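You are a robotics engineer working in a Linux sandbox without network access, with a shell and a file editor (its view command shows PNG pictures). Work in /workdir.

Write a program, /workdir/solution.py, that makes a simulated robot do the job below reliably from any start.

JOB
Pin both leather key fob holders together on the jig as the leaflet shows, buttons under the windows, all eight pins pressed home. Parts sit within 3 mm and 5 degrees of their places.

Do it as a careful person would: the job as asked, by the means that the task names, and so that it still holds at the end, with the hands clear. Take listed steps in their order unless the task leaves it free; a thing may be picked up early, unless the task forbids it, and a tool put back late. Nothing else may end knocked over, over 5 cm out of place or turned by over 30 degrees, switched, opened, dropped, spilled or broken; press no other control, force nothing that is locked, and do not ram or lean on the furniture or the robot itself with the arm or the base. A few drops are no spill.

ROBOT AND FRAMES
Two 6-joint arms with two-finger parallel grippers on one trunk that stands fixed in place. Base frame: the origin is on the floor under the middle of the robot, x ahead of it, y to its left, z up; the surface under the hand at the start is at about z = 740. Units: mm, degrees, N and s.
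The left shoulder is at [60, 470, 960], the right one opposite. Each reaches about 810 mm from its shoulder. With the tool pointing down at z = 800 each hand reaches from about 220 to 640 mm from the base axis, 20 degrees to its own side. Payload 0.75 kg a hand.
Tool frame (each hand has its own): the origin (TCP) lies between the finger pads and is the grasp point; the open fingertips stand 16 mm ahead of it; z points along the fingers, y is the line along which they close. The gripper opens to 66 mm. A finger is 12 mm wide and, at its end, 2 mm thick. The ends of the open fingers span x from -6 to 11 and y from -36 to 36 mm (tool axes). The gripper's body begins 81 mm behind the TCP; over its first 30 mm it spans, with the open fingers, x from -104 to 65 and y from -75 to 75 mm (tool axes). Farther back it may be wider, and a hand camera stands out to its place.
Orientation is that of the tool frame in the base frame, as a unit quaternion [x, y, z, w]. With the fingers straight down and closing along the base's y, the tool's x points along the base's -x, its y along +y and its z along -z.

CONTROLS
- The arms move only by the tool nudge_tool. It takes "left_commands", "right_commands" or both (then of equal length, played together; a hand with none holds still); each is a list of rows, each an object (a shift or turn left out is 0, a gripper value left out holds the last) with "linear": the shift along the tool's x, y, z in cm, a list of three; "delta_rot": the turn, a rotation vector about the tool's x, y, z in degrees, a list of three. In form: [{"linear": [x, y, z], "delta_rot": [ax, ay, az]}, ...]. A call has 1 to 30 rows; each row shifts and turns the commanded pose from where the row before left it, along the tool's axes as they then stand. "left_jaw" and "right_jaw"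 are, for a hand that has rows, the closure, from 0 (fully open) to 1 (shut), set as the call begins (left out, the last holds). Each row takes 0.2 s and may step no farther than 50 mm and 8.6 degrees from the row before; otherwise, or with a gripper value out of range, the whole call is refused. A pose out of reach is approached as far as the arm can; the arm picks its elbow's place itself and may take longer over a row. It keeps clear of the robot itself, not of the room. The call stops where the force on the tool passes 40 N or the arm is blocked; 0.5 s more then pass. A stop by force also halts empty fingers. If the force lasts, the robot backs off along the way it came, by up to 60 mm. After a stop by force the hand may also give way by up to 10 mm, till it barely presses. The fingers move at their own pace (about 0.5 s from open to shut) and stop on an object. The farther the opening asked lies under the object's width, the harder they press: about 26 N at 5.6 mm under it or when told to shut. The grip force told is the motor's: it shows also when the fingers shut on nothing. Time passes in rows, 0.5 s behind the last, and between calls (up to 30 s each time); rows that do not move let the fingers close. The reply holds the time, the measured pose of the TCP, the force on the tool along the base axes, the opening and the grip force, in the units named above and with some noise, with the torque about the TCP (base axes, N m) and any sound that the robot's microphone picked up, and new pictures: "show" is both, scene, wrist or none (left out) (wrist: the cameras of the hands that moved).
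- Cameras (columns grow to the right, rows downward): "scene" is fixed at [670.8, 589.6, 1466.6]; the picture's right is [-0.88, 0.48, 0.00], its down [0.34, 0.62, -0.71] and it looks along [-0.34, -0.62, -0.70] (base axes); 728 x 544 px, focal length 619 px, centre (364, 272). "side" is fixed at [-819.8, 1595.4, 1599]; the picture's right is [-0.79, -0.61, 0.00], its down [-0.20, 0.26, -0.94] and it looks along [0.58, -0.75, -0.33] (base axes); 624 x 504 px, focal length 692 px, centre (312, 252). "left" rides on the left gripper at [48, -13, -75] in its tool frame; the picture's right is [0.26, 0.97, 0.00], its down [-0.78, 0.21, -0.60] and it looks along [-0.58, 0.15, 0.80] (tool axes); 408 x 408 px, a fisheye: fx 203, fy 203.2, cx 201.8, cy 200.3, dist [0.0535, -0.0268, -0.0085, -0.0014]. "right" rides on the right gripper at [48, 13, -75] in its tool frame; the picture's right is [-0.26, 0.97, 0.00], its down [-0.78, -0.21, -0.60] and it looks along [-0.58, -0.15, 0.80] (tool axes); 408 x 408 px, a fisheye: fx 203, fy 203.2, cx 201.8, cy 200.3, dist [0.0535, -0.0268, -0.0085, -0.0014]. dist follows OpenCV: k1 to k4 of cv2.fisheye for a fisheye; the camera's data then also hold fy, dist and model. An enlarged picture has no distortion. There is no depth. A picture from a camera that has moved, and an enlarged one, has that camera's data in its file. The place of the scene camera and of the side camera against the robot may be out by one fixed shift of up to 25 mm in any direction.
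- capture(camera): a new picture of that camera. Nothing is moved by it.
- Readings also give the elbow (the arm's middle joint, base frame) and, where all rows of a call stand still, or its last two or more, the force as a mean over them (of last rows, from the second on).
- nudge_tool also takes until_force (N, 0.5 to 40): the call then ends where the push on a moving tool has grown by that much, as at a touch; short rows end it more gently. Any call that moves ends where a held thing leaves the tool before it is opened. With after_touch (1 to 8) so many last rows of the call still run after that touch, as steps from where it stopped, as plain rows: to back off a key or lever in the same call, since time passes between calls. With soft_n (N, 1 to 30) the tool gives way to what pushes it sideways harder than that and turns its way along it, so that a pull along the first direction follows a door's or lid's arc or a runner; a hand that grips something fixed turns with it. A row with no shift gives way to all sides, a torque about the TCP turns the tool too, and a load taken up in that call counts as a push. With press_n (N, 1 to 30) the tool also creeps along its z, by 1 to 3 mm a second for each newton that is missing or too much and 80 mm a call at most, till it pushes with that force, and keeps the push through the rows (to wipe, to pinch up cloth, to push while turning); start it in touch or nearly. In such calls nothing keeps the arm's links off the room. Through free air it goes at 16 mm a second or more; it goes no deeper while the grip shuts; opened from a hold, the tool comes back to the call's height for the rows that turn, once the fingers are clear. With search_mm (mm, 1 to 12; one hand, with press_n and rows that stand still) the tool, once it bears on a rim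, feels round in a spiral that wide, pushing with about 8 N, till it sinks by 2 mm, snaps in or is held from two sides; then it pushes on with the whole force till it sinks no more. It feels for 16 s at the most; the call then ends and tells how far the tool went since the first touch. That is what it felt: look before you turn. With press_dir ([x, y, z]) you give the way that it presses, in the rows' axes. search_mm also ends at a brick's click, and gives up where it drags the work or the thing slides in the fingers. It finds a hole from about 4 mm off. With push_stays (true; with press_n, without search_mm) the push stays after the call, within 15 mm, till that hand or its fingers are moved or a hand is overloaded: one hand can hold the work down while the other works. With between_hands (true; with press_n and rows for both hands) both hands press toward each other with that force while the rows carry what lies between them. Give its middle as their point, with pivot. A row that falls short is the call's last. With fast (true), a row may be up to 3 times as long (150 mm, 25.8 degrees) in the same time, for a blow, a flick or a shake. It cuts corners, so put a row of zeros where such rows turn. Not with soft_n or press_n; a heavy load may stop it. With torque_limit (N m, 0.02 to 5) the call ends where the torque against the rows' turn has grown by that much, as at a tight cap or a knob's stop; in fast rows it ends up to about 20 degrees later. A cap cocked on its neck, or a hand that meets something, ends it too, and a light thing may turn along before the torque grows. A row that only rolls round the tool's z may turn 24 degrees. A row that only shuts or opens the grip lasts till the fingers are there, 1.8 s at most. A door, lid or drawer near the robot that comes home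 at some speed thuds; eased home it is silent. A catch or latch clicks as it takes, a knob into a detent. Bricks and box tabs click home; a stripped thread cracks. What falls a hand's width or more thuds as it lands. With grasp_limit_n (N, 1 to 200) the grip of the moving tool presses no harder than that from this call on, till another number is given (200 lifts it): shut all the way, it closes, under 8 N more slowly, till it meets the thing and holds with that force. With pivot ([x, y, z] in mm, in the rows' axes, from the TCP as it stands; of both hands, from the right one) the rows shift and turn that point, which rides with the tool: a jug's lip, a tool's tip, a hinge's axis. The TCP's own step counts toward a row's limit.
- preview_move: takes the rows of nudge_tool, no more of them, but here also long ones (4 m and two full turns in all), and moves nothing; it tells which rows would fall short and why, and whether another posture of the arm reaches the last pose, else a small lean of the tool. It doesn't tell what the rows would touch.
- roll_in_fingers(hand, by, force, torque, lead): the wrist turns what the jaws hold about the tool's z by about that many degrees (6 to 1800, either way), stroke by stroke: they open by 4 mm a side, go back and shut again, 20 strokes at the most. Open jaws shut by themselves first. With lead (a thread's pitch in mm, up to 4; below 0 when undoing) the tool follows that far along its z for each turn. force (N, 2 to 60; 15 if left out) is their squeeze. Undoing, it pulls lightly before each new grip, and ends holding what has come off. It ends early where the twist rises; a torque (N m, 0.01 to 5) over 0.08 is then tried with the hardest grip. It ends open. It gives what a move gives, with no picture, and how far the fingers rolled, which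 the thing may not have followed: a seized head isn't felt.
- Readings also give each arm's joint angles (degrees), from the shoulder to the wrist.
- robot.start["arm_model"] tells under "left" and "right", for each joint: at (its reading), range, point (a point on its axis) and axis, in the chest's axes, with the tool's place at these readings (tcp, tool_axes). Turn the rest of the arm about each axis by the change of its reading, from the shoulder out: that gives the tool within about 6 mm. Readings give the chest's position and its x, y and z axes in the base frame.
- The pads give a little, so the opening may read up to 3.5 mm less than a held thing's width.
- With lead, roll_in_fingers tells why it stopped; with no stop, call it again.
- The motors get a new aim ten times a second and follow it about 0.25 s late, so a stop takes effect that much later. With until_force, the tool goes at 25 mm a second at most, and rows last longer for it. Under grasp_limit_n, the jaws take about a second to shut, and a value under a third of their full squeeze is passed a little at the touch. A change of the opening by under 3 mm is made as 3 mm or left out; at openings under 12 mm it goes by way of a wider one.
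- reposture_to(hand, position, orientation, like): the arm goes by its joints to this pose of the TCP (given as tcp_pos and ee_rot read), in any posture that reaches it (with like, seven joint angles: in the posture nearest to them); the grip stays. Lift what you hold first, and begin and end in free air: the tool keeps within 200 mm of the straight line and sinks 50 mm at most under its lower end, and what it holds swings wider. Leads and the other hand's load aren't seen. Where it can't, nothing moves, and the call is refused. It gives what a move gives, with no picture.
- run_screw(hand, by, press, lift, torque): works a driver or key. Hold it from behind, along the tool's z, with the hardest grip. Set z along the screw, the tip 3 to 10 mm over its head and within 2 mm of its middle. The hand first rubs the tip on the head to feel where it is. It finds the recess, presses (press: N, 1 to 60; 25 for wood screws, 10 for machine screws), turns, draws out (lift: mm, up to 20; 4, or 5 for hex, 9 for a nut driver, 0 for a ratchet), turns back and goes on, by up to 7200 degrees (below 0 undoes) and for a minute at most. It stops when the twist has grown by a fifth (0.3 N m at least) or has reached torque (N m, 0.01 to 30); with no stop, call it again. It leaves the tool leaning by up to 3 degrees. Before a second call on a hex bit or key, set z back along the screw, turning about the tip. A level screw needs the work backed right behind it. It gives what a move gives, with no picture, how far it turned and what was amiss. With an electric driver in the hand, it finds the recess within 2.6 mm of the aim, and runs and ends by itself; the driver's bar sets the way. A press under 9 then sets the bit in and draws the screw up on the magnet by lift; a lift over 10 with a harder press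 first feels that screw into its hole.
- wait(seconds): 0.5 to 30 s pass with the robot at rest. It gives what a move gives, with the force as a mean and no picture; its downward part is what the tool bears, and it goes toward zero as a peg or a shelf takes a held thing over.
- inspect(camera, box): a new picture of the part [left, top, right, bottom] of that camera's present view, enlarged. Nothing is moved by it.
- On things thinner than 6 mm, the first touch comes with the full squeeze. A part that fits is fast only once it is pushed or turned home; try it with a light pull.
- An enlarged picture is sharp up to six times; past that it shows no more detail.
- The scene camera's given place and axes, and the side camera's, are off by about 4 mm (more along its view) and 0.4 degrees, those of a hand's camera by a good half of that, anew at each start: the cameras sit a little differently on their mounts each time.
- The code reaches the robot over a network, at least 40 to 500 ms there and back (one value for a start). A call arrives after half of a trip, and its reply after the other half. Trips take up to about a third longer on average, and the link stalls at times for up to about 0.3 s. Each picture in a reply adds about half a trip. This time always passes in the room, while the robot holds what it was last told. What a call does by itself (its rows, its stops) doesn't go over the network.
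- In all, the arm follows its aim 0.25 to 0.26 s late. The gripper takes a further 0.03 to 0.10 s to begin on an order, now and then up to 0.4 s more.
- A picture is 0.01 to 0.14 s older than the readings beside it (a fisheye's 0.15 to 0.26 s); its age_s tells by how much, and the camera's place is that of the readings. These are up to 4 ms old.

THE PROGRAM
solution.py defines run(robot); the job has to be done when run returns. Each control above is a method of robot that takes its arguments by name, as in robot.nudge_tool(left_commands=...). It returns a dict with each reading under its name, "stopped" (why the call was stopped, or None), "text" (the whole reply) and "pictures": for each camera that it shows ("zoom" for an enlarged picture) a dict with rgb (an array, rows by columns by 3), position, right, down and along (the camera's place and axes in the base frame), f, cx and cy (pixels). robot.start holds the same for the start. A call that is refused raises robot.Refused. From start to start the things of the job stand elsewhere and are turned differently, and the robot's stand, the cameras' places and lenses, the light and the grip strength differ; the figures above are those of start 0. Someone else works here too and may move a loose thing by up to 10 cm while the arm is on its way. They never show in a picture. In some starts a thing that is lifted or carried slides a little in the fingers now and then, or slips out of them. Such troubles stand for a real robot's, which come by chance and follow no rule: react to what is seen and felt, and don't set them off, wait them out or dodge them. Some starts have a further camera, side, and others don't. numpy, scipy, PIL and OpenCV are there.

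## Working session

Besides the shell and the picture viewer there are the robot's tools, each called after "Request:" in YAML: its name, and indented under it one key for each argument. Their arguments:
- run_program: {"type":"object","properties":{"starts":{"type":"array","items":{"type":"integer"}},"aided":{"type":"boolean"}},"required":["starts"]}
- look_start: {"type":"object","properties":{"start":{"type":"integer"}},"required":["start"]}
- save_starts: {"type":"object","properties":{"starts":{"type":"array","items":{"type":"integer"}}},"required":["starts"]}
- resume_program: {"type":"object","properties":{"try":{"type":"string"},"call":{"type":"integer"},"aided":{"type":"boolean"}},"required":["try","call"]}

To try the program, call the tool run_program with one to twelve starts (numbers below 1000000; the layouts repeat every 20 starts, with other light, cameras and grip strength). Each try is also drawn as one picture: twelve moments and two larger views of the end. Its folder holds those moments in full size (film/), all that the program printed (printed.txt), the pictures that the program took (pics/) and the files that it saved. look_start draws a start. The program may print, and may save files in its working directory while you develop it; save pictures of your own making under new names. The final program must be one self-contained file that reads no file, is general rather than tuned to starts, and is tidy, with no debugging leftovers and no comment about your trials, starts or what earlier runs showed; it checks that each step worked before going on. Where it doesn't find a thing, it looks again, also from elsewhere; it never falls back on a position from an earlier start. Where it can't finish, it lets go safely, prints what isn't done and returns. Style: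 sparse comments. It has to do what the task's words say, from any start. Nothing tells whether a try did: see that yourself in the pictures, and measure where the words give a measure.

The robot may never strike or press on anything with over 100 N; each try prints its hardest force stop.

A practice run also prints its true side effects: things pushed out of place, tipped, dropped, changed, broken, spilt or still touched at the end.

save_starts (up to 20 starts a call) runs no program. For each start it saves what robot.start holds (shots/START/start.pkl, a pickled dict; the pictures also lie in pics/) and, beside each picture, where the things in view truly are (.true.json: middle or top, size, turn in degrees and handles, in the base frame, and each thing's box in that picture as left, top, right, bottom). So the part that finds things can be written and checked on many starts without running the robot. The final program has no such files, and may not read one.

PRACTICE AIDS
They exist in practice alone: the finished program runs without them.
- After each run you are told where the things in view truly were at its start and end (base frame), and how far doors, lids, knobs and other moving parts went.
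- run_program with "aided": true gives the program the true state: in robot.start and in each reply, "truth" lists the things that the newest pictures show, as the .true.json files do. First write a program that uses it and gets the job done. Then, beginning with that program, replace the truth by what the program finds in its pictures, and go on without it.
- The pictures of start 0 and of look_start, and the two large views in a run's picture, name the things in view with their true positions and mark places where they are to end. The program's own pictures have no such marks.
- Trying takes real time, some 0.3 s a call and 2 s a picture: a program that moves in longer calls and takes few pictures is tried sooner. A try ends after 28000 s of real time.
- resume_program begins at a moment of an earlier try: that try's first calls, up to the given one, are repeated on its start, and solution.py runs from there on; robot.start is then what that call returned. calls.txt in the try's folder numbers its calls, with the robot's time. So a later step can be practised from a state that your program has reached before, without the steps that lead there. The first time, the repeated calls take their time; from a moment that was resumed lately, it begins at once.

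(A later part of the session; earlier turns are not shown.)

Request:
run_program:
  starts: [120,81,83,86,88,90,91,92,95,97,98,99]

```text
start 120: the program ran to its end; ended at 2053 s after 1208 calls; force stops 0; side effects: none; picture: runs/053_start120/film.png
truly, at the start (base frame, mm): plain shell middle [505.0, 120.0, 763.0], turned 0.0 degrees; car remote middle [557.0, -73.0, 761.0], turned 94.0 degrees; ring welt middle [489.0, 208.0, 761.0], turned 0.0 degrees; window shell middle [505.0, 296.0, 765.0], turned 0.0 degrees; plain shell middle [505.0, -190.0, 763.0], turned 0.0 degrees; car remote middle [363.0, -210.0, 761.0], turned -68.0 degrees; ring welt middle [489.0, -278.0, 761.0], turned 0.0 degrees; window shell middle [505.0, -366.0, 765.0], turned 0.0 degrees; stitching pin middle [293.0, -10.0, 746.0], turned 180.0 degrees; stitching pin middle [301.0, 251.0, 751.0], turned -159.0 degrees; stitching pin middle [580.0, 147.0, 758.0], turned 2.0 degrees; stitching pin middle [297.0, 12.0, 746.0], turned -163.0 degrees; stitching pin middle [541.0, 2.0, 758.0], turned 38.0 degrees; stitching pin middle [369.0, -86.0, 758.0], turned -91.0 degrees; stitching pin middle [605.0, -350.0, 746.0], turned 79.0 degrees; stitching pin middle [287.0, -338.0, 746.0], turned 180.0 degrees
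truly, at the end (base frame, mm): plain shell middle [461.0, 21.0, 783.0], turned 0.0 degrees; car remote middle [461.0, 21.0, 791.0], turned 0.0 degrees; ring welt middle [445.0, 22.0, 790.0], turned 0.0 degrees; window shell middle [461.0, 22.0, 798.0], turned 0.0 degrees; plain shell middle [461.0, -91.0, 783.0], turned 0.0 degrees; car remote middle [461.0, -90.0, 791.0], turned 0.0 degrees; ring welt middle [445.0, -91.0, 790.0], turned 0.0 degrees; window shell middle [461.0, -91.0, 798.0], turned 0.0 degrees; stitching pin middle [425.0, 0.0, 797.0], turned -95.0 degrees; stitching pin middle [425.0, -69.0, 797.0], turned -174.0 degrees; stitching pin middle [498.0, 0.0, 797.0], turned 176.0 degrees; stitching pin middle [425.0, -112.0, 797.0], turned 35.0 degrees; stitching pin middle [498.0, 43.0, 797.0], turned 116.0 degrees; stitching pin middle [498.0, -69.0, 797.0], turned 165.0 degrees; stitching pin middle [425.0, 43.0, 797.0], turned -157.0 degrees; stitching pin middle [498.0, -112.0, 797.0], turned -43.0 degrees
Trying again: the brass pin is no longer where it was.
Trying again: the brass pin needs another grasp.
Trying again: the brass pin did not budge.
Both holders are pinned, all eight pins home.

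start 81: the program ran to its end; ended at 2121 s after 1350 calls; force stops 0; side effects: none; picture: runs/053_start81/film.png
truly, at the start (base frame, mm): plain shell middle [505.0, 120.0, 763.0], turned 0.0 degrees; car remote middle [407.0, 118.0, 761.0], turned 128.0 degrees; ring welt middle [489.0, 208.0, 761.0], turned 0.0 degrees; window shell middle [505.0, 296.0, 765.0], turned 0.0 degrees; plain shell middle [505.0, -190.0, 763.0], turned 0.0 degrees; car remote middle [370.0, -185.0, 761.0], turned 0.0 degrees; ring welt middle [489.0, -278.0, 761.0], turned 0.0 degrees; window shell middle [505.0, -366.0, 765.0], turned 0.0 degrees; stitching pin middle [325.0, -29.0, 758.0], turned 43.0 degrees; stitching pin middle [295.0, -31.0, 746.0], turned 76.0 degrees; stitching pin middle [377.0, 297.0, 758.0], turned -39.0 degrees; stitching pin middle [321.0, 257.0, 758.0], turned -34.0 degrees; stitching pin middle [350.0, -106.0, 758.0], turned 59.0 degrees; stitching pin middle [347.0, -221.0, 758.0], turned 72.0 degrees; stitching pin middle [377.0, -224.0, 758.0], turned 66.0 degrees; stitching pin middle [295.0, -311.0, 750.0], turned -36.0 degrees
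truly, at the end (base frame, mm): plain shell middle [461.0, 21.0, 783.0], turned 0.0 degrees; car remote middle [409.0, 89.0, 768.0], turned 45.0 degrees; ring welt middle [489.0, 208.0, 761.0], turned 0.0 degrees; window shell middle [505.0, 296.0, 765.0], turned 0.0 degrees; plain shell middle [461.0, -91.0, 783.0], turned 0.0 degrees; car remote middle [370.0, -185.0, 761.0], turned 0.0 degrees; ring welt middle [489.0, -278.0, 761.0], turned 0.0 degrees; window shell middle [505.0, -366.0, 765.0], turned 0.0 degrees; stitching pin middle [325.0, -29.0, 758.0], turned 43.0 degrees; stitching pin middle [295.0, -31.0, 746.0], turned 76.0 degrees; stitching pin middle [377.0, 297.0, 758.0], turned -39.0 degrees; stitching pin middle [321.0, 257.0, 758.0], turned -34.0 degrees; stitching pin middle [350.0, -106.0, 758.0], turned 59.0 degrees; stitching pin middle [347.0, -221.0, 758.0], turned 72.0 degrees; stitching pin middle [377.0, -224.0, 758.0], turned 66.0 degrees; stitching pin middle [294.0, -311.0, 750.0], turned -41.0 degrees
Trying again: the right camera can't make out its fingers.
Trying again: the left arm was stopped on its way.
Trying again: the black remote is no longer where it was.
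Trying again: the black remote is no longer where it was.
Trying again: the black remote is no longer where it was.
Trying again: the black remote is no longer where it was.
Trying again: the black remote is no longer where it was.
Trying again: the black remote is no longer where it was.
Trying again: the black remote is no longer where it was.
Trying again: the black remote is no longer where it was.
Trying again: the black remote is no longer where it was.
Trying again: the black remote is no longer where it was.
Trying again: the black remote is no longer where it was.
Trying again: the black remote is no longer where it was.
Not done: the brown welt is not on the jig; the tan window shell is not on the jig; the brown welt is not on the jig; the green window shell is not on the jig; the black remote is not on the jig; the blue remote is not on the jig; 8 of the eight pins are not pressed home.

start 83: the program ran to its end; ended at 1724 s after 1086 calls; force stops 0; side effects: none; picture: runs/053_start83/film.png
truly, at the start (base frame, mm): plain shell middle [505.0, 120.0, 763.0], turned 0.0 degrees; car remote middle [390.0, 112.0, 761.0], turned -15.0 degrees; ring welt middle [489.0, 208.0, 761.0], turned 0.0 degrees; window shell middle [505.0, 296.0, 765.0], turned 0.0 degrees; plain shell middle [505.0, -190.0, 763.0], turned 0.0 degrees; car remote middle [345.0, -66.0, 761.0], turned -119.0 degrees; ring welt middle [489.0, -278.0, 761.0], turned 0.0 degrees; window shell middle [505.0, -366.0, 765.0], turned 0.0 degrees; stitching pin middle [343.0, 354.0, 751.0], turned 85.0 degrees; stitching pin middle [411.0, 328.0, 758.0], turned 5.0 degrees; stitching pin middle [283.0, 203.0, 746.0], turned -121.0 degrees; stitching pin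 middle [403.0, 279.0, 758.0], turned -73.0 degrees; stitching pin middle [599.0, -203.0, 746.0], turned -76.0 degrees; stitching pin middle [617.0, -331.0, 746.0], turned -178.0 degrees; stitching pin middle [387.0, -206.0, 758.0], turned 77.0 degrees; stitching pin middle [422.0, -405.0, 758.0], turned -29.0 degrees
truly, at the end (base frame, mm): plain shell middle [461.0, 21.0, 783.0], turned 0.0 degrees; car remote middle [461.0, 21.0, 791.0], turned 0.0 degrees; ring welt middle [444.0, 21.0, 790.0], turned 0.0 degrees; window shell middle [461.0, 21.0, 798.0], turned 0.0 degrees; plain shell middle [461.0, -91.0, 783.0], turned 0.0 degrees; car remote middle [461.0, -91.0, 791.0], turned 0.0 degrees; ring welt middle [445.0, -91.0, 790.0], turned 0.0 degrees; window shell middle [461.0, -91.0, 798.0], turned 0.0 degrees; stitching pin middle [497.0, 43.0, 797.0], turned 86.0 degrees; stitching pin middle [497.0, 0.0, 797.0], turned 144.0 degrees; stitching pin middle [424.0, 0.0, 797.0], turned -155.0 degrees; stitching pin middle [498.0, -112.0, 797.0], turned 163.0 degrees; stitching pin middle [425.0, -112.0, 797.0], turned -145.0 degrees; stitching pin middle [424.0, 43.0, 797.0], turned 67.0 degrees; stitching pin middle [498.0, -69.0, 797.0], turned -164.0 degrees; stitching pin middle [425.0, -69.0, 797.0], turned -135.0 degrees
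Trying again: the right arm was stopped on its way.
Both holders are pinned, all eight pins home.

start 86: the program ran to its end; ended at 1866 s after 1144 calls; force stops 0; side effects: none; picture: runs/053_start86/film.png
truly, at the start (base frame, mm): plain shell middle [505.0, 120.0, 763.0], turned 0.0 degrees; car remote middle [353.0, 81.0, 761.0], turned 109.0 degrees; ring welt middle [489.0, 208.0, 761.0], turned 0.0 degrees; window shell middle [505.0, 296.0, 765.0], turned 0.0 degrees; plain shell middle [505.0, -190.0, 763.0], turned 0.0 degrees; car remote middle [584.0, 15.0, 761.0], turned 51.0 degrees; ring welt middle [489.0, -278.0, 761.0], turned 0.0 degrees; window shell middle [505.0, -366.0, 765.0], turned 0.0 degrees; stitching pin middle [431.0, 304.0, 758.0], turned 169.0 degrees; stitching pin middle [315.0, 21.0, 758.0], turned 55.0 degrees; stitching pin middle [383.0, 305.0, 758.0], turned -117.0 degrees; stitching pin middle [313.0, 157.0, 758.0], turned -158.0 degrees; stitching pin middle [384.0, -279.0, 758.0], turned 98.0 degrees; stitching pin middle [435.0, -171.0, 758.0], turned 115.0 degrees; stitching pin middle [359.0, -67.0, 758.0], turned -32.0 degrees; stitching pin middle [593.0, -381.0, 746.0], turned -93.0 degrees
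truly, at the end (base frame, mm): plain shell middle [461.0, 22.0, 783.0], turned 0.0 degrees; car remote middle [461.0, 21.0, 791.0], turned 0.0 degrees; ring welt middle [444.0, 22.0, 790.0], turned 0.0 degrees; window shell middle [461.0, 22.0, 798.0], turned 0.0 degrees; plain shell middle [461.0, -91.0, 783.0], turned 0.0 degrees; car remote middle [461.0, -91.0, 791.0], turned 1.0 degrees; ring welt middle [445.0, -91.0, 790.0], turned 0.0 degrees; window shell middle [461.0, -91.0, 798.0], turned 0.0 degrees; stitching pin middle [425.0, -69.0, 797.0], turned 133.0 degrees; stitching pin middle [425.0, 43.0, 797.0], turned -174.0 degrees; stitching pin middle [497.0, 43.0, 797.0], turned 118.0 degrees; stitching pin middle [425.0, 0.0, 797.0], turned 175.0 degrees; stitching pin middle [498.0, -112.0, 797.0], turned 166.0 degrees; stitching pin middle [498.0, -69.0, 797.0], turned -132.0 degrees; stitching pin middle [498.0, 0.0, 797.0], turned 175.0 degrees; stitching pin middle [425.0, -112.0, 797.0], turned -124.0 degrees
Trying again: the brass pin is no longer where it was.
Trying again: the right arm was stopped on its way.
Trying again: the brown welt is no longer where it was.
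Trying again: the brown welt is no longer where it was.
Trying again: the brown welt is no longer where it was.
Trying again: the brown welt is no longer where it was.
Both holders are pinned, all eight pins home.

start 88: the program ran to its end; ended at 1606 s after 1080 calls; force stops 0; side effects: none; picture: runs/053_start88/film.png
truly, at the start (base frame, mm): plain shell middle [505.0, 120.0, 763.0], turned 0.0 degrees; car remote middle [358.0, 97.0, 761.0], turned -76.0 degrees; ring welt middle [489.0, 208.0, 761.0], turned 0.0 degrees; window shell middle [505.0, 296.0, 765.0], turned 0.0 degrees; plain shell middle [505.0, -190.0, 763.0], turned 0.0 degrees; car remote middle [348.0, -178.0, 761.0], turned -74.0 degrees; ring welt middle [489.0, -278.0, 761.0], turned 0.0 degrees; window shell middle [505.0, -366.0, 765.0], turned 0.0 degrees; stitching pin middle [321.0, 227.0, 758.0], turned 103.0 degrees; stitching pin middle [412.0, 337.0, 758.0], turned 92.0 degrees; stitching pin middle [577.0, 200.0, 758.0], turned -24.0 degrees; stitching pin middle [457.0, 348.0, 752.0], turned 110.0 degrees; stitching pin middle [344.0, -111.0, 758.0], turned -83.0 degrees; stitching pin middle [429.0, -196.0, 758.0], turned 16.0 degrees; stitching pin middle [437.0, -348.0, 758.0], turned -21.0 degrees; stitching pin middle [315.0, -122.0, 758.0], turned 161.0 degrees
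truly, at the end (base frame, mm): plain shell middle [461.0, 21.0, 783.0], turned 0.0 degrees; car remote middle [461.0, 21.0, 791.0], turned 1.0 degrees; ring welt middle [444.0, 21.0, 790.0], turned 0.0 degrees; window shell middle [461.0, 21.0, 798.0], turned 0.0 degrees; plain shell middle [461.0, -91.0, 783.0], turned 0.0 degrees; car remote middle [461.0, -91.0, 791.0], turned 0.0 degrees; ring welt middle [444.0, -91.0, 790.0], turned 0.0 degrees; window shell middle [461.0, -91.0, 798.0], turned 0.0 degrees; stitching pin middle [424.0, -113.0, 797.0], turned 155.0 degrees; stitching pin middle [497.0, -1.0, 797.0], turned 146.0 degrees; stitching pin middle [497.0, -113.0, 797.0], turned 166.0 degrees; stitching pin middle [425.0, -1.0, 798.0], turned 176.0 degrees; stitching pin middle [425.0, 42.0, 797.0], turned -163.0 degrees; stitching pin middle [424.0, -70.0, 797.0], turned 163.0 degrees; stitching pin middle [497.0, -70.0, 797.0], turned -163.0 degrees; stitching pin middle [498.0, 42.0, 797.0], turned 118.0 degrees
Trying again: the left hand could not be lined up.
Trying again: the brass pin needs another grasp.
Both holders are pinned, all eight pins home.

start 90: the program ran to its end; ended at 1786 s after 1140 calls; force stops 0; side effects: none; picture: runs/053_start90/film.png
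truly, at the start (base frame, mm): plain shell middle [505.0, 120.0, 763.0], turned 0.0 degrees; car remote middle [352.0, 92.0, 761.0], turned 175.0 degrees; ring welt middle [489.0, 208.0, 761.0], turned 0.0 degrees; window shell middle [505.0, 296.0, 765.0], turned 0.0 degrees; plain shell middle [505.0, -190.0, 763.0], turned 0.0 degrees; car remote middle [344.0, -48.0, 761.0], turned -89.0 degrees; ring welt middle [489.0, -278.0, 761.0], turned 0.0 degrees; window shell middle [505.0, -366.0, 765.0], turned 0.0 degrees; stitching pin middle [532.0, 355.0, 746.0], turned -4.0 degrees; stitching pin middle [592.0, 257.0, 751.0], turned -16.0 degrees; stitching pin middle [317.0, 152.0, 758.0], turned 5.0 degrees; stitching pin middle [358.0, 153.0, 758.0], turned 45.0 degrees; stitching pin middle [573.0, -148.0, 758.0], turned -108.0 degrees; stitching pin middle [439.0, -232.0, 758.0], turned -93.0 degrees; stitching pin middle [594.0, -228.0, 746.0], turned -11.0 degrees; stitching pin middle [324.0, -140.0, 758.0], turned 8.0 degrees
truly, at the end (base frame, mm): plain shell middle [461.0, 21.0, 783.0], turned 0.0 degrees; car remote middle [461.0, 21.0, 791.0], turned 0.0 degrees; ring welt middle [444.0, 21.0, 790.0], turned 0.0 degrees; window shell middle [461.0, 21.0, 798.0], turned 0.0 degrees; plain shell middle [461.0, -91.0, 783.0], turned 0.0 degrees; car remote middle [461.0, -91.0, 791.0], turned 0.0 degrees; ring welt middle [444.0, -91.0, 790.0], turned 0.0 degrees; window shell middle [461.0, -91.0, 798.0], turned 0.0 degrees; stitching pin middle [425.0, -1.0, 797.0], turned 117.0 degrees; stitching pin middle [425.0, 42.0, 797.0], turned -169.0 degrees; stitching pin middle [498.0, 0.0, 797.0], turned 145.0 degrees; stitching pin middle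 [498.0, -112.0, 797.0], turned 166.0 degrees; stitching pin middle [425.0, -70.0, 797.0], turned 167.0 degrees; stitching pin middle [498.0, -69.0, 797.0], turned 170.0 degrees; stitching pin middle [425.0, -113.0, 797.0], turned 9.0 degrees; stitching pin middle [497.0, 43.0, 797.0], turned -144.0 degrees
Both holders are pinned, all eight pins home.

start 91: the program ran to its end; ended at 1780 s after 1096 calls; force stops 0; side effects: none; picture: runs/053_start91/film.png
truly, at the start (base frame, mm): plain shell middle [505.0, 120.0, 763.0], turned 0.0 degrees; car remote middle [595.0, -29.0, 757.0], turned -75.0 degrees; ring welt middle [488.0, 208.0, 761.0], turned 0.0 degrees; window shell middle [505.0, 296.0, 765.0], turned 0.0 degrees; plain shell middle [505.0, -190.0, 763.0], turned 0.0 degrees; car remote middle [569.0, 44.0, 761.0], turned 21.0 degrees; ring welt middle [489.0, -278.0, 761.0], turned 0.0 degrees; window shell middle [505.0, -366.0, 765.0], turned 0.0 degrees; stitching pin middle [326.0, 348.0, 752.0], turned 74.0 degrees; stitching pin middle [588.0, 301.0, 752.0], turned -28.0 degrees; stitching pin middle [447.0, 348.0, 752.0], turned 98.0 degrees; stitching pin middle [390.0, 331.0, 758.0], turned 26.0 degrees; stitching pin middle [426.0, -212.0, 758.0], turned 12.0 degrees; stitching pin middle [619.0, -306.0, 746.0], turned -152.0 degrees; stitching pin middle [384.0, -299.0, 758.0], turned -13.0 degrees; stitching pin middle [323.0, -157.0, 758.0], turned 2.0 degrees
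truly, at the end (base frame, mm): plain shell middle [461.0, 21.0, 783.0], turned 0.0 degrees; car remote middle [462.0, 21.0, 791.0], turned -1.0 degrees; ring welt middle [445.0, 21.0, 790.0], turned 0.0 degrees; window shell middle [461.0, 21.0, 798.0], turned 0.0 degrees; plain shell middle [461.0, -91.0, 783.0], turned 0.0 degrees; car remote middle [461.0, -91.0, 791.0], turned 0.0 degrees; ring welt middle [444.0, -91.0, 790.0], turned 0.0 degrees; window shell middle [461.0, -91.0, 798.0], turned 0.0 degrees; stitching pin middle [425.0, 43.0, 797.0], turned 62.0 degrees; stitching pin middle [425.0, -112.0, 797.0], turned -144.0 degrees; stitching pin middle [498.0, 43.0, 797.0], turned -168.0 degrees; stitching pin middle [425.0, -69.0, 797.0], turned 144.0 degrees; stitching pin middle [498.0, -69.0, 797.0], turned -125.0 degrees; stitching pin middle [425.0, 0.0, 797.0], turned 35.0 degrees; stitching pin middle [498.0, -112.0, 797.0], turned -164.0 degrees; stitching pin middle [498.0, 0.0, 797.0], turned 175.0 degrees
Trying again: the black remote needs another grasp.
Trying again: the pin was held up 7 mm into its hole.
Trying again: the brass pin is no longer where it was.
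Both holders are pinned, all eight pins home.

start 92: the program ran to its end; ended at 1768 s after 1085 calls; force stops 0; side effects: none; picture: runs/053_start92/film.png
truly, at the start (base frame, mm): plain shell middle [505.0, 70.0, 763.0], turned 0.0 degrees; car remote middle [348.0, 11.0, 761.0], turned -13.0 degrees; ring welt middle [489.0, 158.0, 761.0], turned 0.0 degrees; window shell middle [505.0, 246.0, 765.0], turned 0.0 degrees; plain shell middle [505.0, -240.0, 763.0], turned 0.0 degrees; car remote middle [347.0, -242.0, 761.0], turned 56.0 degrees; ring welt middle [489.0, -328.0, 761.0], turned 0.0 degrees; window shell middle [505.0, -416.0, 765.0], turned 0.0 degrees; stitching pin middle [409.0, 212.0, 758.0], turned 174.0 degrees; stitching pin middle [434.0, 244.0, 758.0], turned 75.0 degrees; stitching pin middle [396.0, 253.0, 758.0], turned 84.0 degrees; stitching pin middle [291.0, 111.0, 746.0], turned 146.0 degrees; stitching pin middle [588.0, -322.0, 752.0], turned 0.0 degrees; stitching pin middle [557.0, -143.0, 758.0], turned -57.0 degrees; stitching pin middle [419.0, -405.0, 758.0], turned -150.0 degrees; stitching pin middle [298.0, -385.0, 746.0], turned -178.0 degrees
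truly, at the end (base frame, mm): plain shell middle [461.0, -29.0, 783.0], turned 0.0 degrees; car remote middle [461.0, -29.0, 791.0], turned 0.0 degrees; ring welt middle [444.0, -29.0, 790.0], turned 0.0 degrees; window shell middle [461.0, -29.0, 798.0], turned 0.0 degrees; plain shell middle [461.0, -140.0, 783.0], turned 0.0 degrees; car remote middle [461.0, -141.0, 791.0], turned 0.0 degrees; ring welt middle [445.0, -141.0, 790.0], turned 0.0 degrees; window shell middle [461.0, -141.0, 798.0], turned 0.0 degrees; stitching pin middle [425.0, -7.0, 797.0], turned 107.0 degrees; stitching pin middle [498.0, -50.0, 797.0], turned 144.0 degrees; stitching pin middle [498.0, -119.0, 797.0], turned 125.0 degrees; stitching pin middle [425.0, -50.0, 797.0], turned -156.0 degrees; stitching pin middle [425.0, -119.0, 797.0], turned -174.0 degrees; stitching pin middle [498.0, -7.0, 797.0], turned -143.0 degrees; stitching pin middle [498.0, -162.0, 797.0], turned -164.0 degrees; stitching pin middle [425.0, -162.0, 797.0], turned 125.0 degrees
Both holders are pinned, all eight pins home.

start 95: the program ran to its end; ended at 1818 s after 1118 calls; force stops 0; side effects: none; picture: runs/053_start95/film.png
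truly, at the start (base frame, mm): plain shell middle [505.0, 70.0, 763.0], turned 0.0 degrees; car remote middle [390.0, 90.0, 761.0], turned 178.0 degrees; ring welt middle [489.0, 158.0, 761.0], turned 0.0 degrees; window shell middle [505.0, 246.0, 765.0], turned 0.0 degrees; plain shell middle [505.0, -240.0, 763.0], turned 0.0 degrees; car remote middle [561.0, -112.0, 761.0], turned -149.0 degrees; ring welt middle [489.0, -328.0, 761.0], turned 0.0 degrees; window shell middle [505.0, -416.0, 765.0], turned 0.0 degrees; stitching pin middle [290.0, -130.0, 746.0], turned 99.0 degrees; stitching pin middle [383.0, 259.0, 758.0], turned -29.0 degrees; stitching pin middle [305.0, 49.0, 758.0], turned 70.0 degrees; stitching pin middle [398.0, 162.0, 758.0], turned -74.0 degrees; stitching pin middle [600.0, -169.0, 760.0], turned 14.0 degrees; stitching pin middle [601.0, -256.0, 746.0], turned -16.0 degrees; stitching pin middle [341.0, -239.0, 758.0], turned -167.0 degrees; stitching pin middle [339.0, -167.0, 758.0], turned -6.0 degrees
truly, at the end (base frame, mm): plain shell middle [461.0, -29.0, 783.0], turned 0.0 degrees; car remote middle [461.0, -29.0, 791.0], turned 0.0 degrees; ring welt middle [444.0, -29.0, 790.0], turned 0.0 degrees; window shell middle [461.0, -29.0, 798.0], turned 0.0 degrees; plain shell middle [461.0, -141.0, 783.0], turned 0.0 degrees; car remote middle [462.0, -140.0, 791.0], turned -1.0 degrees; ring welt middle [445.0, -141.0, 790.0], turned 0.0 degrees; window shell middle [461.0, -141.0, 798.0], turned 0.0 degrees; stitching pin middle [425.0, -119.0, 797.0], turned -143.0 degrees; stitching pin middle [425.0, -7.0, 797.0], turned 108.0 degrees; stitching pin middle [498.0, -119.0, 797.0], turned 165.0 degrees; stitching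 pin middle [498.0, -50.0, 797.0], turned 147.0 degrees; stitching pin middle [425.0, -162.0, 797.0], turned 24.0 degrees; stitching pin middle [425.0, -50.0, 797.0], turned 64.0 degrees; stitching pin middle [498.0, -162.0, 797.0], turned -165.0 degrees; stitching pin middle [498.0, -7.0, 797.0], turned -143.0 degrees
Trying again: the brass pin did not budge.
Trying again: the brass pin is no longer where it was.
Both holders are pinned, all eight pins home.

start 97: the program ran to its end; ended at 1754 s after 1168 calls; force stops 0; side effects: none; picture: runs/053_start97/film.png
truly, at the start (base frame, mm): plain shell middle [555.0, 120.0, 763.0], turned 0.0 degrees; car remote middle [626.0, 5.0, 761.0], turned 28.0 degrees; ring welt middle [539.0, 208.0, 761.0], turned 0.0 degrees; window shell middle [555.0, 296.0, 765.0], turned 0.0 degrees; plain shell middle [555.0, -190.0, 763.0], turned 0.0 degrees; car remote middle [392.0, -160.0, 761.0], turned -88.0 degrees; ring welt middle [539.0, -278.0, 761.0], turned 0.0 degrees; window shell middle [555.0, -366.0, 765.0], turned 0.0 degrees; stitching pin middle [343.0, 269.0, 746.0], turned -89.0 degrees; stitching pin middle [418.0, 341.0, 758.0], turned 69.0 degrees; stitching pin middle [373.0, 20.0, 758.0], turned -7.0 degrees; stitching pin middle [354.0, -38.0, 758.0], turned 88.0 degrees; stitching pin middle [407.0, 5.0, 758.0], turned 173.0 degrees; stitching pin middle [427.0, -348.0, 758.0], turned -108.0 degrees; stitching pin middle [440.0, -283.0, 758.0], turned -110.0 degrees; stitching pin middle [383.0, -400.0, 758.0], turned 5.0 degrees
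truly, at the end (base frame, mm): plain shell middle [511.0, 21.0, 783.0], turned 0.0 degrees; car remote middle [511.0, 21.0, 791.0], turned 1.0 degrees; ring welt middle [495.0, 21.0, 790.0], turned 0.0 degrees; window shell middle [511.0, 21.0, 798.0], turned 0.0 degrees; plain shell middle [511.0, -91.0, 783.0], turned 0.0 degrees; car remote middle [511.0, -90.0, 791.0], turned 0.0 degrees; ring welt middle [495.0, -91.0, 790.0], turned 0.0 degrees; window shell middle [511.0, -91.0, 798.0], turned 0.0 degrees; stitching pin middle [475.0, -112.0, 797.0], turned -155.0 degrees; stitching pin middle [475.0, 0.0, 797.0], turned -174.0 degrees; stitching pin middle [548.0, 0.0, 797.0], turned 176.0 degrees; stitching pin middle [548.0, -69.0, 797.0], turned 177.0 degrees; stitching pin middle [548.0, 43.0, 797.0], turned 127.0 degrees; stitching pin middle [548.0, -112.0, 797.0], turned -163.0 degrees; stitching pin middle [475.0, 43.0, 797.0], turned -144.0 degrees; stitching pin middle [475.0, -69.0, 797.0], turned -168.0 degrees
Both holders are pinned, all eight pins home.

start 98: the program ran to its end; ended at 1724 s after 1117 calls; force stops 0; side effects: none; picture: runs/053_start98/film.png
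truly, at the start (base frame, mm): plain shell middle [505.0, 120.0, 763.0], turned 0.0 degrees; car remote middle [577.0, 27.0, 761.0], turned -173.0 degrees; ring welt middle [488.0, 208.0, 761.0], turned 0.0 degrees; window shell middle [505.0, 296.0, 765.0], turned 0.0 degrees; plain shell middle [505.0, -190.0, 763.0], turned 0.0 degrees; car remote middle [581.0, -98.0, 761.0], turned -123.0 degrees; ring welt middle [489.0, -278.0, 761.0], turned 0.0 degrees; window shell middle [505.0, -366.0, 765.0], turned 0.0 degrees; stitching pin middle [323.0, -133.0, 758.0], turned -28.0 degrees; stitching pin middle [298.0, 175.0, 758.0], turned 55.0 degrees; stitching pin middle [307.0, 82.0, 758.0], turned 11.0 degrees; stitching pin middle [375.0, 366.0, 746.0], turned 35.0 degrees; stitching pin middle [371.0, -163.0, 758.0], turned 27.0 degrees; stitching pin middle [401.0, -308.0, 758.0], turned 63.0 degrees; stitching pin middle [438.0, -220.0, 758.0], turned 13.0 degrees; stitching pin middle [382.0, -423.0, 758.0], turned 3.0 degrees
truly, at the end (base frame, mm): plain shell middle [461.0, 21.0, 783.0], turned 0.0 degrees; car remote middle [461.0, 21.0, 791.0], turned 0.0 degrees; ring welt middle [445.0, 21.0, 790.0], turned 0.0 degrees; window shell middle [461.0, 21.0, 798.0], turned 0.0 degrees; plain shell middle [461.0, -91.0, 783.0], turned 0.0 degrees; car remote middle [461.0, -91.0, 791.0], turned 0.0 degrees; ring welt middle [444.0, -91.0, 790.0], turned 0.0 degrees; window shell middle [461.0, -91.0, 798.0], turned 0.0 degrees; stitching pin middle [425.0, 43.0, 797.0], turned 85.0 degrees; stitching pin middle [425.0, 0.0, 797.0], turned 145.0 degrees; stitching pin middle [498.0, 42.0, 797.0], turned -174.0 degrees; stitching pin middle [425.0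, -112.0, 797.0], turned 128.0 degrees; stitching pin middle [498.0, -112.0, 797.0], turned -164.0 degrees; stitching pin middle [498.0, -69.0, 797.0], turned 166.0 degrees; stitching pin middle [498.0, 0.0, 797.0], turned 177.0 degrees; stitching pin middle [425.0, -69.0, 797.0], turned -166.0 degrees
Trying again: the fingers were held up over the blue remote.
Trying again: the brass pin has slid in the fingers.
Both holders are pinned, all eight pins home.

start 99: the program ran to its end; ended at 1652 s after 1058 calls; force stops 0; side effects: none; picture: runs/053_start99/film.png
truly, at the start (base frame, mm): plain shell middle [505.0, 120.0, 763.0], turned 0.0 degrees; car remote middle [342.0, 79.0, 761.0], turned -11.0 degrees; ring welt middle [489.0, 208.0, 761.0], turned 0.0 degrees; window shell middle [505.0, 296.0, 765.0], turned 0.0 degrees; plain shell middle [505.0, -190.0, 763.0], turned 0.0 degrees; car remote middle [370.0, -185.0, 761.0], turned 0.0 degrees; ring welt middle [489.0, -278.0, 761.0], turned 0.0 degrees; window shell middle [505.0, -366.0, 765.0], turned 0.0 degrees; stitching pin middle [298.0, -26.0, 758.0], turned -157.0 degrees; stitching pin middle [318.0, 386.0, 746.0], turned -155.0 degrees; stitching pin middle [543.0, 352.0, 751.0], turned 97.0 degrees; stitching pin middle [373.0, 226.0, 758.0], turned -59.0 degrees; stitching pin middle [403.0, -282.0, 758.0], turned -24.0 degrees; stitching pin middle [430.0, -219.0, 758.0], turned 3.0 degrees; stitching pin middle [355.0, -55.0, 758.0], turned 121.0 degrees; stitching pin middle [330.0, -391.0, 758.0], turned 34.0 degrees
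truly, at the end (base frame, mm): plain shell middle [461.0, 21.0, 783.0], turned 0.0 degrees; car remote middle [461.0, 21.0, 791.0], turned 0.0 degrees; ring welt middle [444.0, 21.0, 790.0], turned 0.0 degrees; window shell middle [461.0, 21.0, 798.0], turned 0.0 degrees; plain shell middle [461.0, -90.0, 783.0], turned 0.0 degrees; car remote middle [461.0, -91.0, 791.0], turned 0.0 degrees; ring welt middle [445.0, -91.0, 790.0], turned 0.0 degrees; window shell middle [461.0, -91.0, 798.0], turned 0.0 degrees; stitching pin middle [425.0, 0.0, 797.0], turned 175.0 degrees; stitching pin middle [425.0, -69.0, 797.0], turned -103.0 degrees; stitching pin middle [498.0, 43.0, 797.0], turned -169.0 degrees; stitching pin middle [425.0, -112.0, 797.0], turned -174.0 degrees; stitching pin middle [425.0, 43.0, 797.0], turned -143.0 degrees; stitching pin middle [498.0, -69.0, 797.0], turned -165.0 degrees; stitching pin middle [498.0, 0.0, 797.0], turned 172.0 degrees; stitching pin middle [498.0, -112.0, 797.0], turned 165.0 degrees
Both holders are pinned, all eight pins home.
```

```bash
cd /workdir; ls; ls runs | tail -20; cat runs/053_start81/printed.txt; ls runs/053_start81; wc -l solution.py; cmp solution.py /tmp/solution_053.py
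```

```text
dev
pics
runs
shots
solution.py
src
start0
052_start65
052_start67
052_start69
052_start70
052_start74
052_start76
052_start80
052_start93
053_start120
053_start81
053_start83
053_start86
053_start88
053_start90
053_start91
053_start92
053_start95
053_start97
053_start98
053_start99
Trying again: the right camera can't make out its fingers.
Trying again: the left arm was stopped on its way.
Trying again: the black remote is no longer where it was.
Trying again: the black remote is no longer where it was.
Trying again: the black remote is no longer where it was.
Trying again: the black remote is no longer where it was.
Trying again: the black remote is no longer where it was.
Trying again: the black remote is no longer where it was.
Trying again: the black remote is no longer where it was.
Trying again: the black remote is no longer where it was.
Trying again: the black remote is no longer where it was.
Trying again: the black remote is no longer where it was.
Trying again: the black remote is no longer where it was.
Trying again: the black remote is no longer where it was.
Not done: the brown welt is not on the jig; the tan window shell is not on the jig; the brown welt is not on the jig; the green window shell is not on the jig; the black remote is not on the jig; the blue remote is not on the jig; 8 of the eight pins are not pressed home.
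calls.txt
film
film.png
pics
printed.txt
solution.py
2157 solution.py
```

View /workdir/runs/053_start81/film.png

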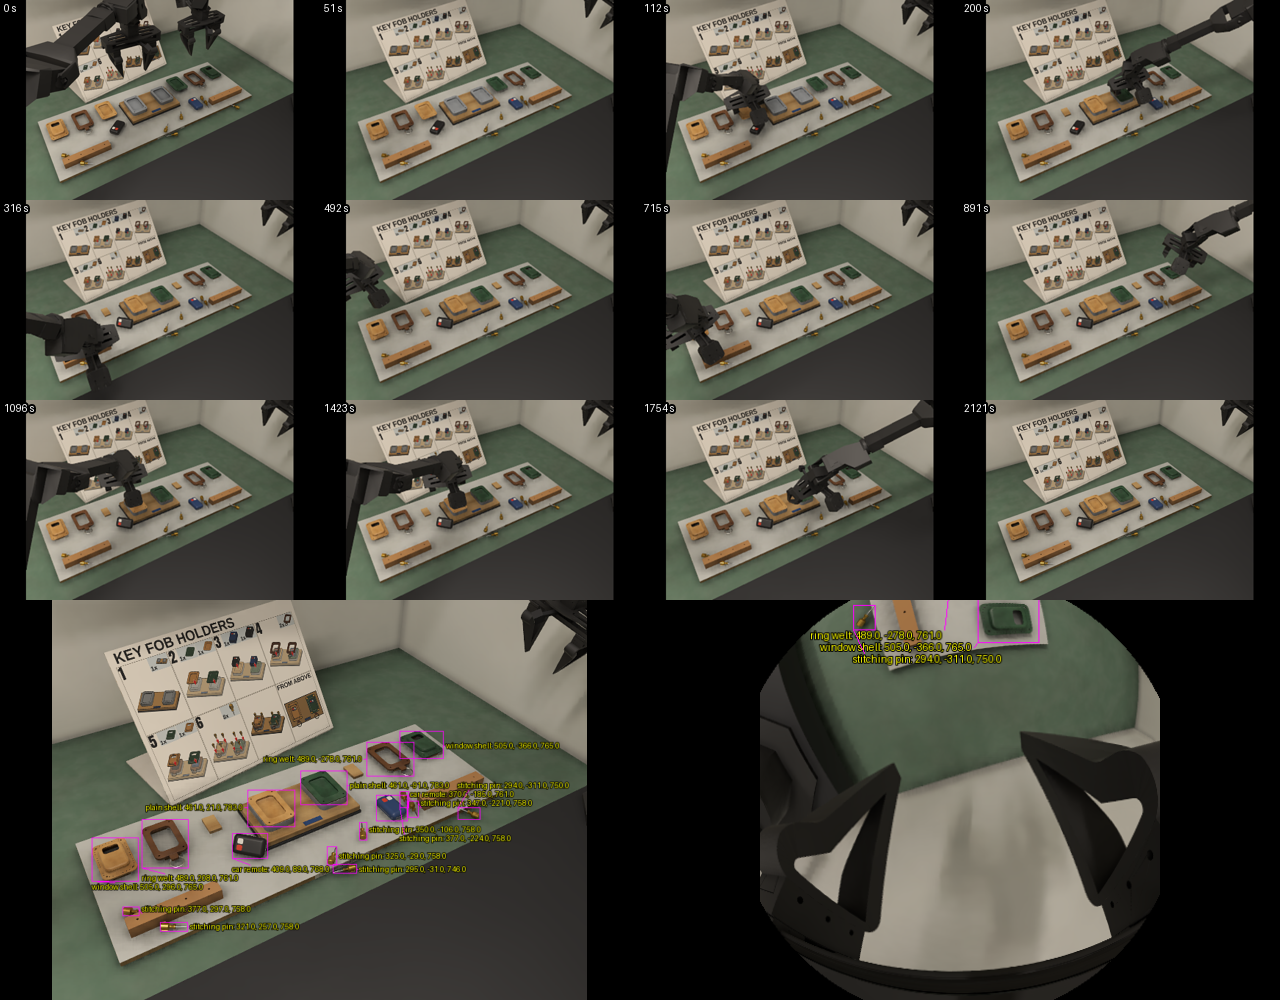

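```bash
cd /workdir; wc -l runs/053_start81/calls.txt; cut -c1-200 runs/053_start81/calls.txt | head -150; ls runs/053_start81/pics | head -300 | tr '\n' ' '
```

```text
1350 runs/053_start81/calls.txt
1 3.5 s nudge_tool
2 6.9 s nudge_tool
3 7.0 s capture
4 16.4 s nudge_tool
5 18.0 s nudge_tool
6 19.1 s wait
7 19.2 s capture
8 19.4 s inspect
9 20.6 s nudge_tool
10 21.6 s wait
11 21.7 s capture
12 22.3 s inspect
13 23.3 s inspect
14 23.6 s inspect
15 27.1 s nudge_tool
16 28.2 s wait
17 28.3 s capture
18 29.4 s inspect
19 30.0 s inspect
20 30.9 s inspect
21 31.4 s inspect
22 34.3 s nudge_tool
23 35.4 s wait
24 35.5 s capture
25 36.2 s inspect
26 36.5 s inspect
27 37.0 s inspect
28 37.3 s inspect
29 38.1 s inspect
30 38.7 s inspect
31 42.1 s nudge_tool
32 43.2 s wait
33 43.2 s capture
34 50.5 s nudge_tool
35 52.5 s nudge_tool
36 59.5 s nudge_tool
37 61.0 s nudge_tool
38 62.1 s wait
39 62.2 s capture
40 62.5 s inspect
41 64.3 s nudge_tool
42 65.3 s wait
43 65.4 s capture
44 65.7 s inspect
45 67.8 s nudge_tool
46 68.9 s wait
47 69.0 s capture
48 69.7 s inspect
49 73.2 s nudge_tool
50 74.2 s wait
51 74.3 s capture
52 77.2 s nudge_tool
53 78.3 s wait
54 78.3 s capture
55 81.8 s nudge_tool
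56 82.8 s wait
57 82.9 s capture
58 90.1 s nudge_tool
59 91.9 s nudge_tool
60 98.6 s nudge_tool
61 100.6 s nudge_tool
62 101.7 s wait
63 101.8 s capture
64 102.0 s inspect
65 103.7 s nudge_tool
66 104.7 s nudge_tool
67 105.7 s nudge_tool
68 106.8 s wait
69 106.9 s capture
70 107.2 s inspect
71 108.7 s nudge_tool
72 110.1 s nudge_tool
73 111.7 s nudge_tool
74 113.2 s nudge_tool
75 116.1 s nudge_tool
76 117.2 s wait
77 117.2 s capture
78 117.5 s inspect
79 118.9 s nudge_tool
80 119.9 s nudge_tool
81 120.9 s nudge_tool
82 123.5 s nudge_tool
83 124.8 s nudge_tool
84 125.8 s nudge_tool
85 126.8 s nudge_tool
86 127.9 s wait
87 128.0 s capture
88 128.2 s inspect
89 129.7 s nudge_tool
90 131.1 s nudge_tool
91 132.5 s nudge_tool
92 134.9 s nudge_tool
93 136.3 s nudge_tool
94 137.4 s wait
95 137.5 s capture
96 137.7 s inspect
97 144.8 s nudge_tool
98 147.1 s nudge_tool
99 153.8 s nudge_tool
100 155.8 s nudge_tool
101 156.9 s wait
102 157.0 s capture
103 157.2 s inspect
104 158.8 s nudge_tool
105 159.8 s nudge_tool
106 160.8 s nudge_tool
107 161.9 s wait
108 162.0 s capture
109 162.2 s inspect
110 163.7 s nudge_tool
111 165.1 s nudge_tool
112 166.6 s nudge_tool
113 167.9 s nudge_tool
114 169.6 s nudge_tool
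115 171.1 s nudge_tool
116 173.9 s nudge_tool
117 175.0 s wait
118 175.1 s capture
119 175.3 s inspect
120 176.8 s nudge_tool
121 177.8 s nudge_tool
122 178.8 s nudge_tool
123 179.9 s wait
124 179.9 s capture
125 180.2 s inspect
126 181.8 s nudge_tool
127 183.2 s nudge_tool
128 184.6 s nudge_tool
129 186.2 s nudge_tool
130 187.8 s nudge_tool
131 190.0 s nudge_tool
132 191.2 s nudge_tool
133 192.2 s nudge_tool
134 193.2 s nudge_tool
135 194.3 s nudge_tool
136 195.3 s wait
137 195.4 s capture
138 195.7 s inspect
139 197.3 s nudge_tool
140 198.7 s nudge_tool
141 200.1 s nudge_tool
142 201.5 s nudge_tool
143 202.9 s nudge_tool
144 204.0 s wait
145 204.1 s capture
146 204.3 s inspect
147 212.2 s nudge_tool
148 214.4 s nudge_tool
149 221.2 s nudge_tool
150 222.2 s wait
000_left.json 000_left.png 000_right.json 000_right.png 000_scene.json 000_scene.png 000_side.json 000_side.png 004_scene.json 004_scene.png 009_left.json 009_left.png 010_zoom.json 010_zoom.png 014_left.json 014_left.png 015_zoom.json 015_zoom.png 016_zoom.json 016_zoom.png 017_zoom.json 017_zoom.png 021_left.json 021_left.png 022_zoom.json 022_zoom.png 023_zoom.json 023_zoom.png 024_zoom.json 024_zoom.png 025_zoom.json 025_zoom.png 029_left.json 029_left.png 030_zoom.json 030_zoom.png 031_zoom.json 031_zoom.png 032_zoom.json 032_zoom.png 033_zoom.json 033_zoom.png 034_zoom.json 034_zoom.png 035_zoom.json 035_zoom.png 039_left.json 039_left.png 047_right.json 047_right.png 048_zoom.json 048_zoom.png 052_right.json 052_right.png 053_zoom.json 053_zoom.png 056_right.json 056_right.png 057_zoom.json 057_zoom.png 061_right.json 061_right.png 065_right.json 065_right.png 068_right.json 068_right.png 076_left.json 076_left.png 077_zoom.json 077_zoom.png 083_left.json 083_left.png 084_zoom.json 084_zoom.png 092_left.json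 092_left.png 093_zoom.json 093_zoom.png 1000_zoom.json 1000_zoom.png 1001_zoom.json 1001_zoom.png 1005_right.json 1005_right.png 1006_zoom.json 1006_zoom.png 1011_left.json 1011_left.png 1012_zoom.json 1012_zoom.png 1017_left.json 1017_left.png 1018_zoom.json 1018_zoom.png 1019_zoom.json 1019_zoom.png 1022_left.json 1022_left.png 1023_zoom.json 1023_zoom.png 1024_zoom.json 1024_zoom.png 1027_left.json 1027_left.png 1028_zoom.json 1028_zoom.png 1029_zoom.json 1029_zoom.png 1032_left.json 1032_left.png 1033_zoom.json 1033_zoom.png 1034_zoom.json 1034_zoom.png 1037_left.json 1037_left.png 1038_zoom.json 1038_zoom.png 1039_zoom.json 1039_zoom.png 1042_left.json 1042_left.png 1045_left.json 1045_left.png 1046_zoom.json 1046_zoom.png 1047_zoom.json 1047_zoom.png 104_left.json 104_left.png 1050_left.json 1050_left.png 1051_zoom.json 1051_zoom.png 1052_zoom.json 1052_zoom.png 1056_left.json 1056_left.png 1057_zoom.json 1057_zoom.png 1058_zoom.json 1058_zoom.png 105_zoom.json 105_zoom.png 1061_left.json 1061_left.png 1062_zoom.json 1062_zoom.png 1065_left.json 1065_left.png 1066_zoom.json 1066_zoom.png 1067_zoom.json 1067_zoom.png 1070_left.json 1070_left.png 1071_zoom.json 1071_zoom.png 1072_zoom.json 1072_zoom.png 1075_left.json 1075_left.png 1081_right.json 1081_right.png 1082_zoom.json 1082_zoom.png 1083_zoom.json 1083_zoom.png 1086_right.json 1086_right.png 1087_zoom.json 1087_zoom.png 1088_zoom.json 1088_zoom.png 1091_right.json 1091_right.png 1092_zoom.json 1092_zoom.png 1098_left.json 1098_left.png 1099_zoom.json 1099_zoom.png 1105_left.json 1105_left.png 1106_zoom.json 1106_zoom.png 1107_zoom.json 1107_zoom.png 1110_left.json 1110_left.png 1111_zoom.json 1111_zoom.png 1114_left.json 1114_left.png 1115_zoom.json 1115_zoom.png 1116_zoom.json 1116_zoom.png 1119_left.json 1119_left.png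 1120_zoom.json 1120_zoom.png 1121_zoom.json 1121_zoom.png 1124_left.json 1124_left.png 1125_zoom.json 1125_zoom.png 1126_zoom.json 1126_zoom.png 1129_left.json 1129_left.png 1132_left.json 1132_left.png 1133_zoom.json 1133_zoom.png 1134_zoom.json 1134_zoom.png 1137_left.json 1137_left.png 1138_zoom.json 1138_zoom.png 1139_zoom.json 1139_zoom.png 113_left.json 113_left.png 1142_left.json 1142_left.png 1143_zoom.json 1143_zoom.png 1144_zoom.json 1144_zoom.png 1147_left.json 1147_left.png 1148_zoom.json 1148_zoom.png 114_zoom.json 114_zoom.png 1151_left.json 1151_left.png 1152_zoom.json 1152_zoom.png 1153_zoom.json 1153_zoom.png 1156_left.json 1156_left.png 1157_zoom.json 1157_zoom.png 1158_zoom.json 1158_zoom.png 1161_left.json 1161_left.png 1167_right.json 1167_right.png 1168_zoom.json 1168_zoom.png 1169_zoom.json 1169_zoom.png 1173_right.json 1173_right.png 1174_zoom.json 1174_zoom.png 1175_zoom.json 1175_zoom.png 1178_right.json 1178_right.png 1179_zoom.json 1179_zoom.png 1183_right.json 1183_right.png 1184_zoom.json 1184_zoom.png 1190_right.json 1190_right.png 1191_zoom.json 1191_zoom.png 1192_zoom.json 1192_zoom.png 1195_right.json 1195_right.png 1196_zoom.json 1196_zoom.png 1197_zoom.json 1197_zoom.png 1200_right.json 1200_right.png 1201_zoom.json 1201_zoom.png 1206_left.json 1206_left.png 1207_zoom.json 1207_zoom.png 1213_left.json 1213_left.png 1214_zoom.json 1214_zoom.png 1215_zoom.json 1215_zoom.png 1218_left.json 1218_left.png 
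```

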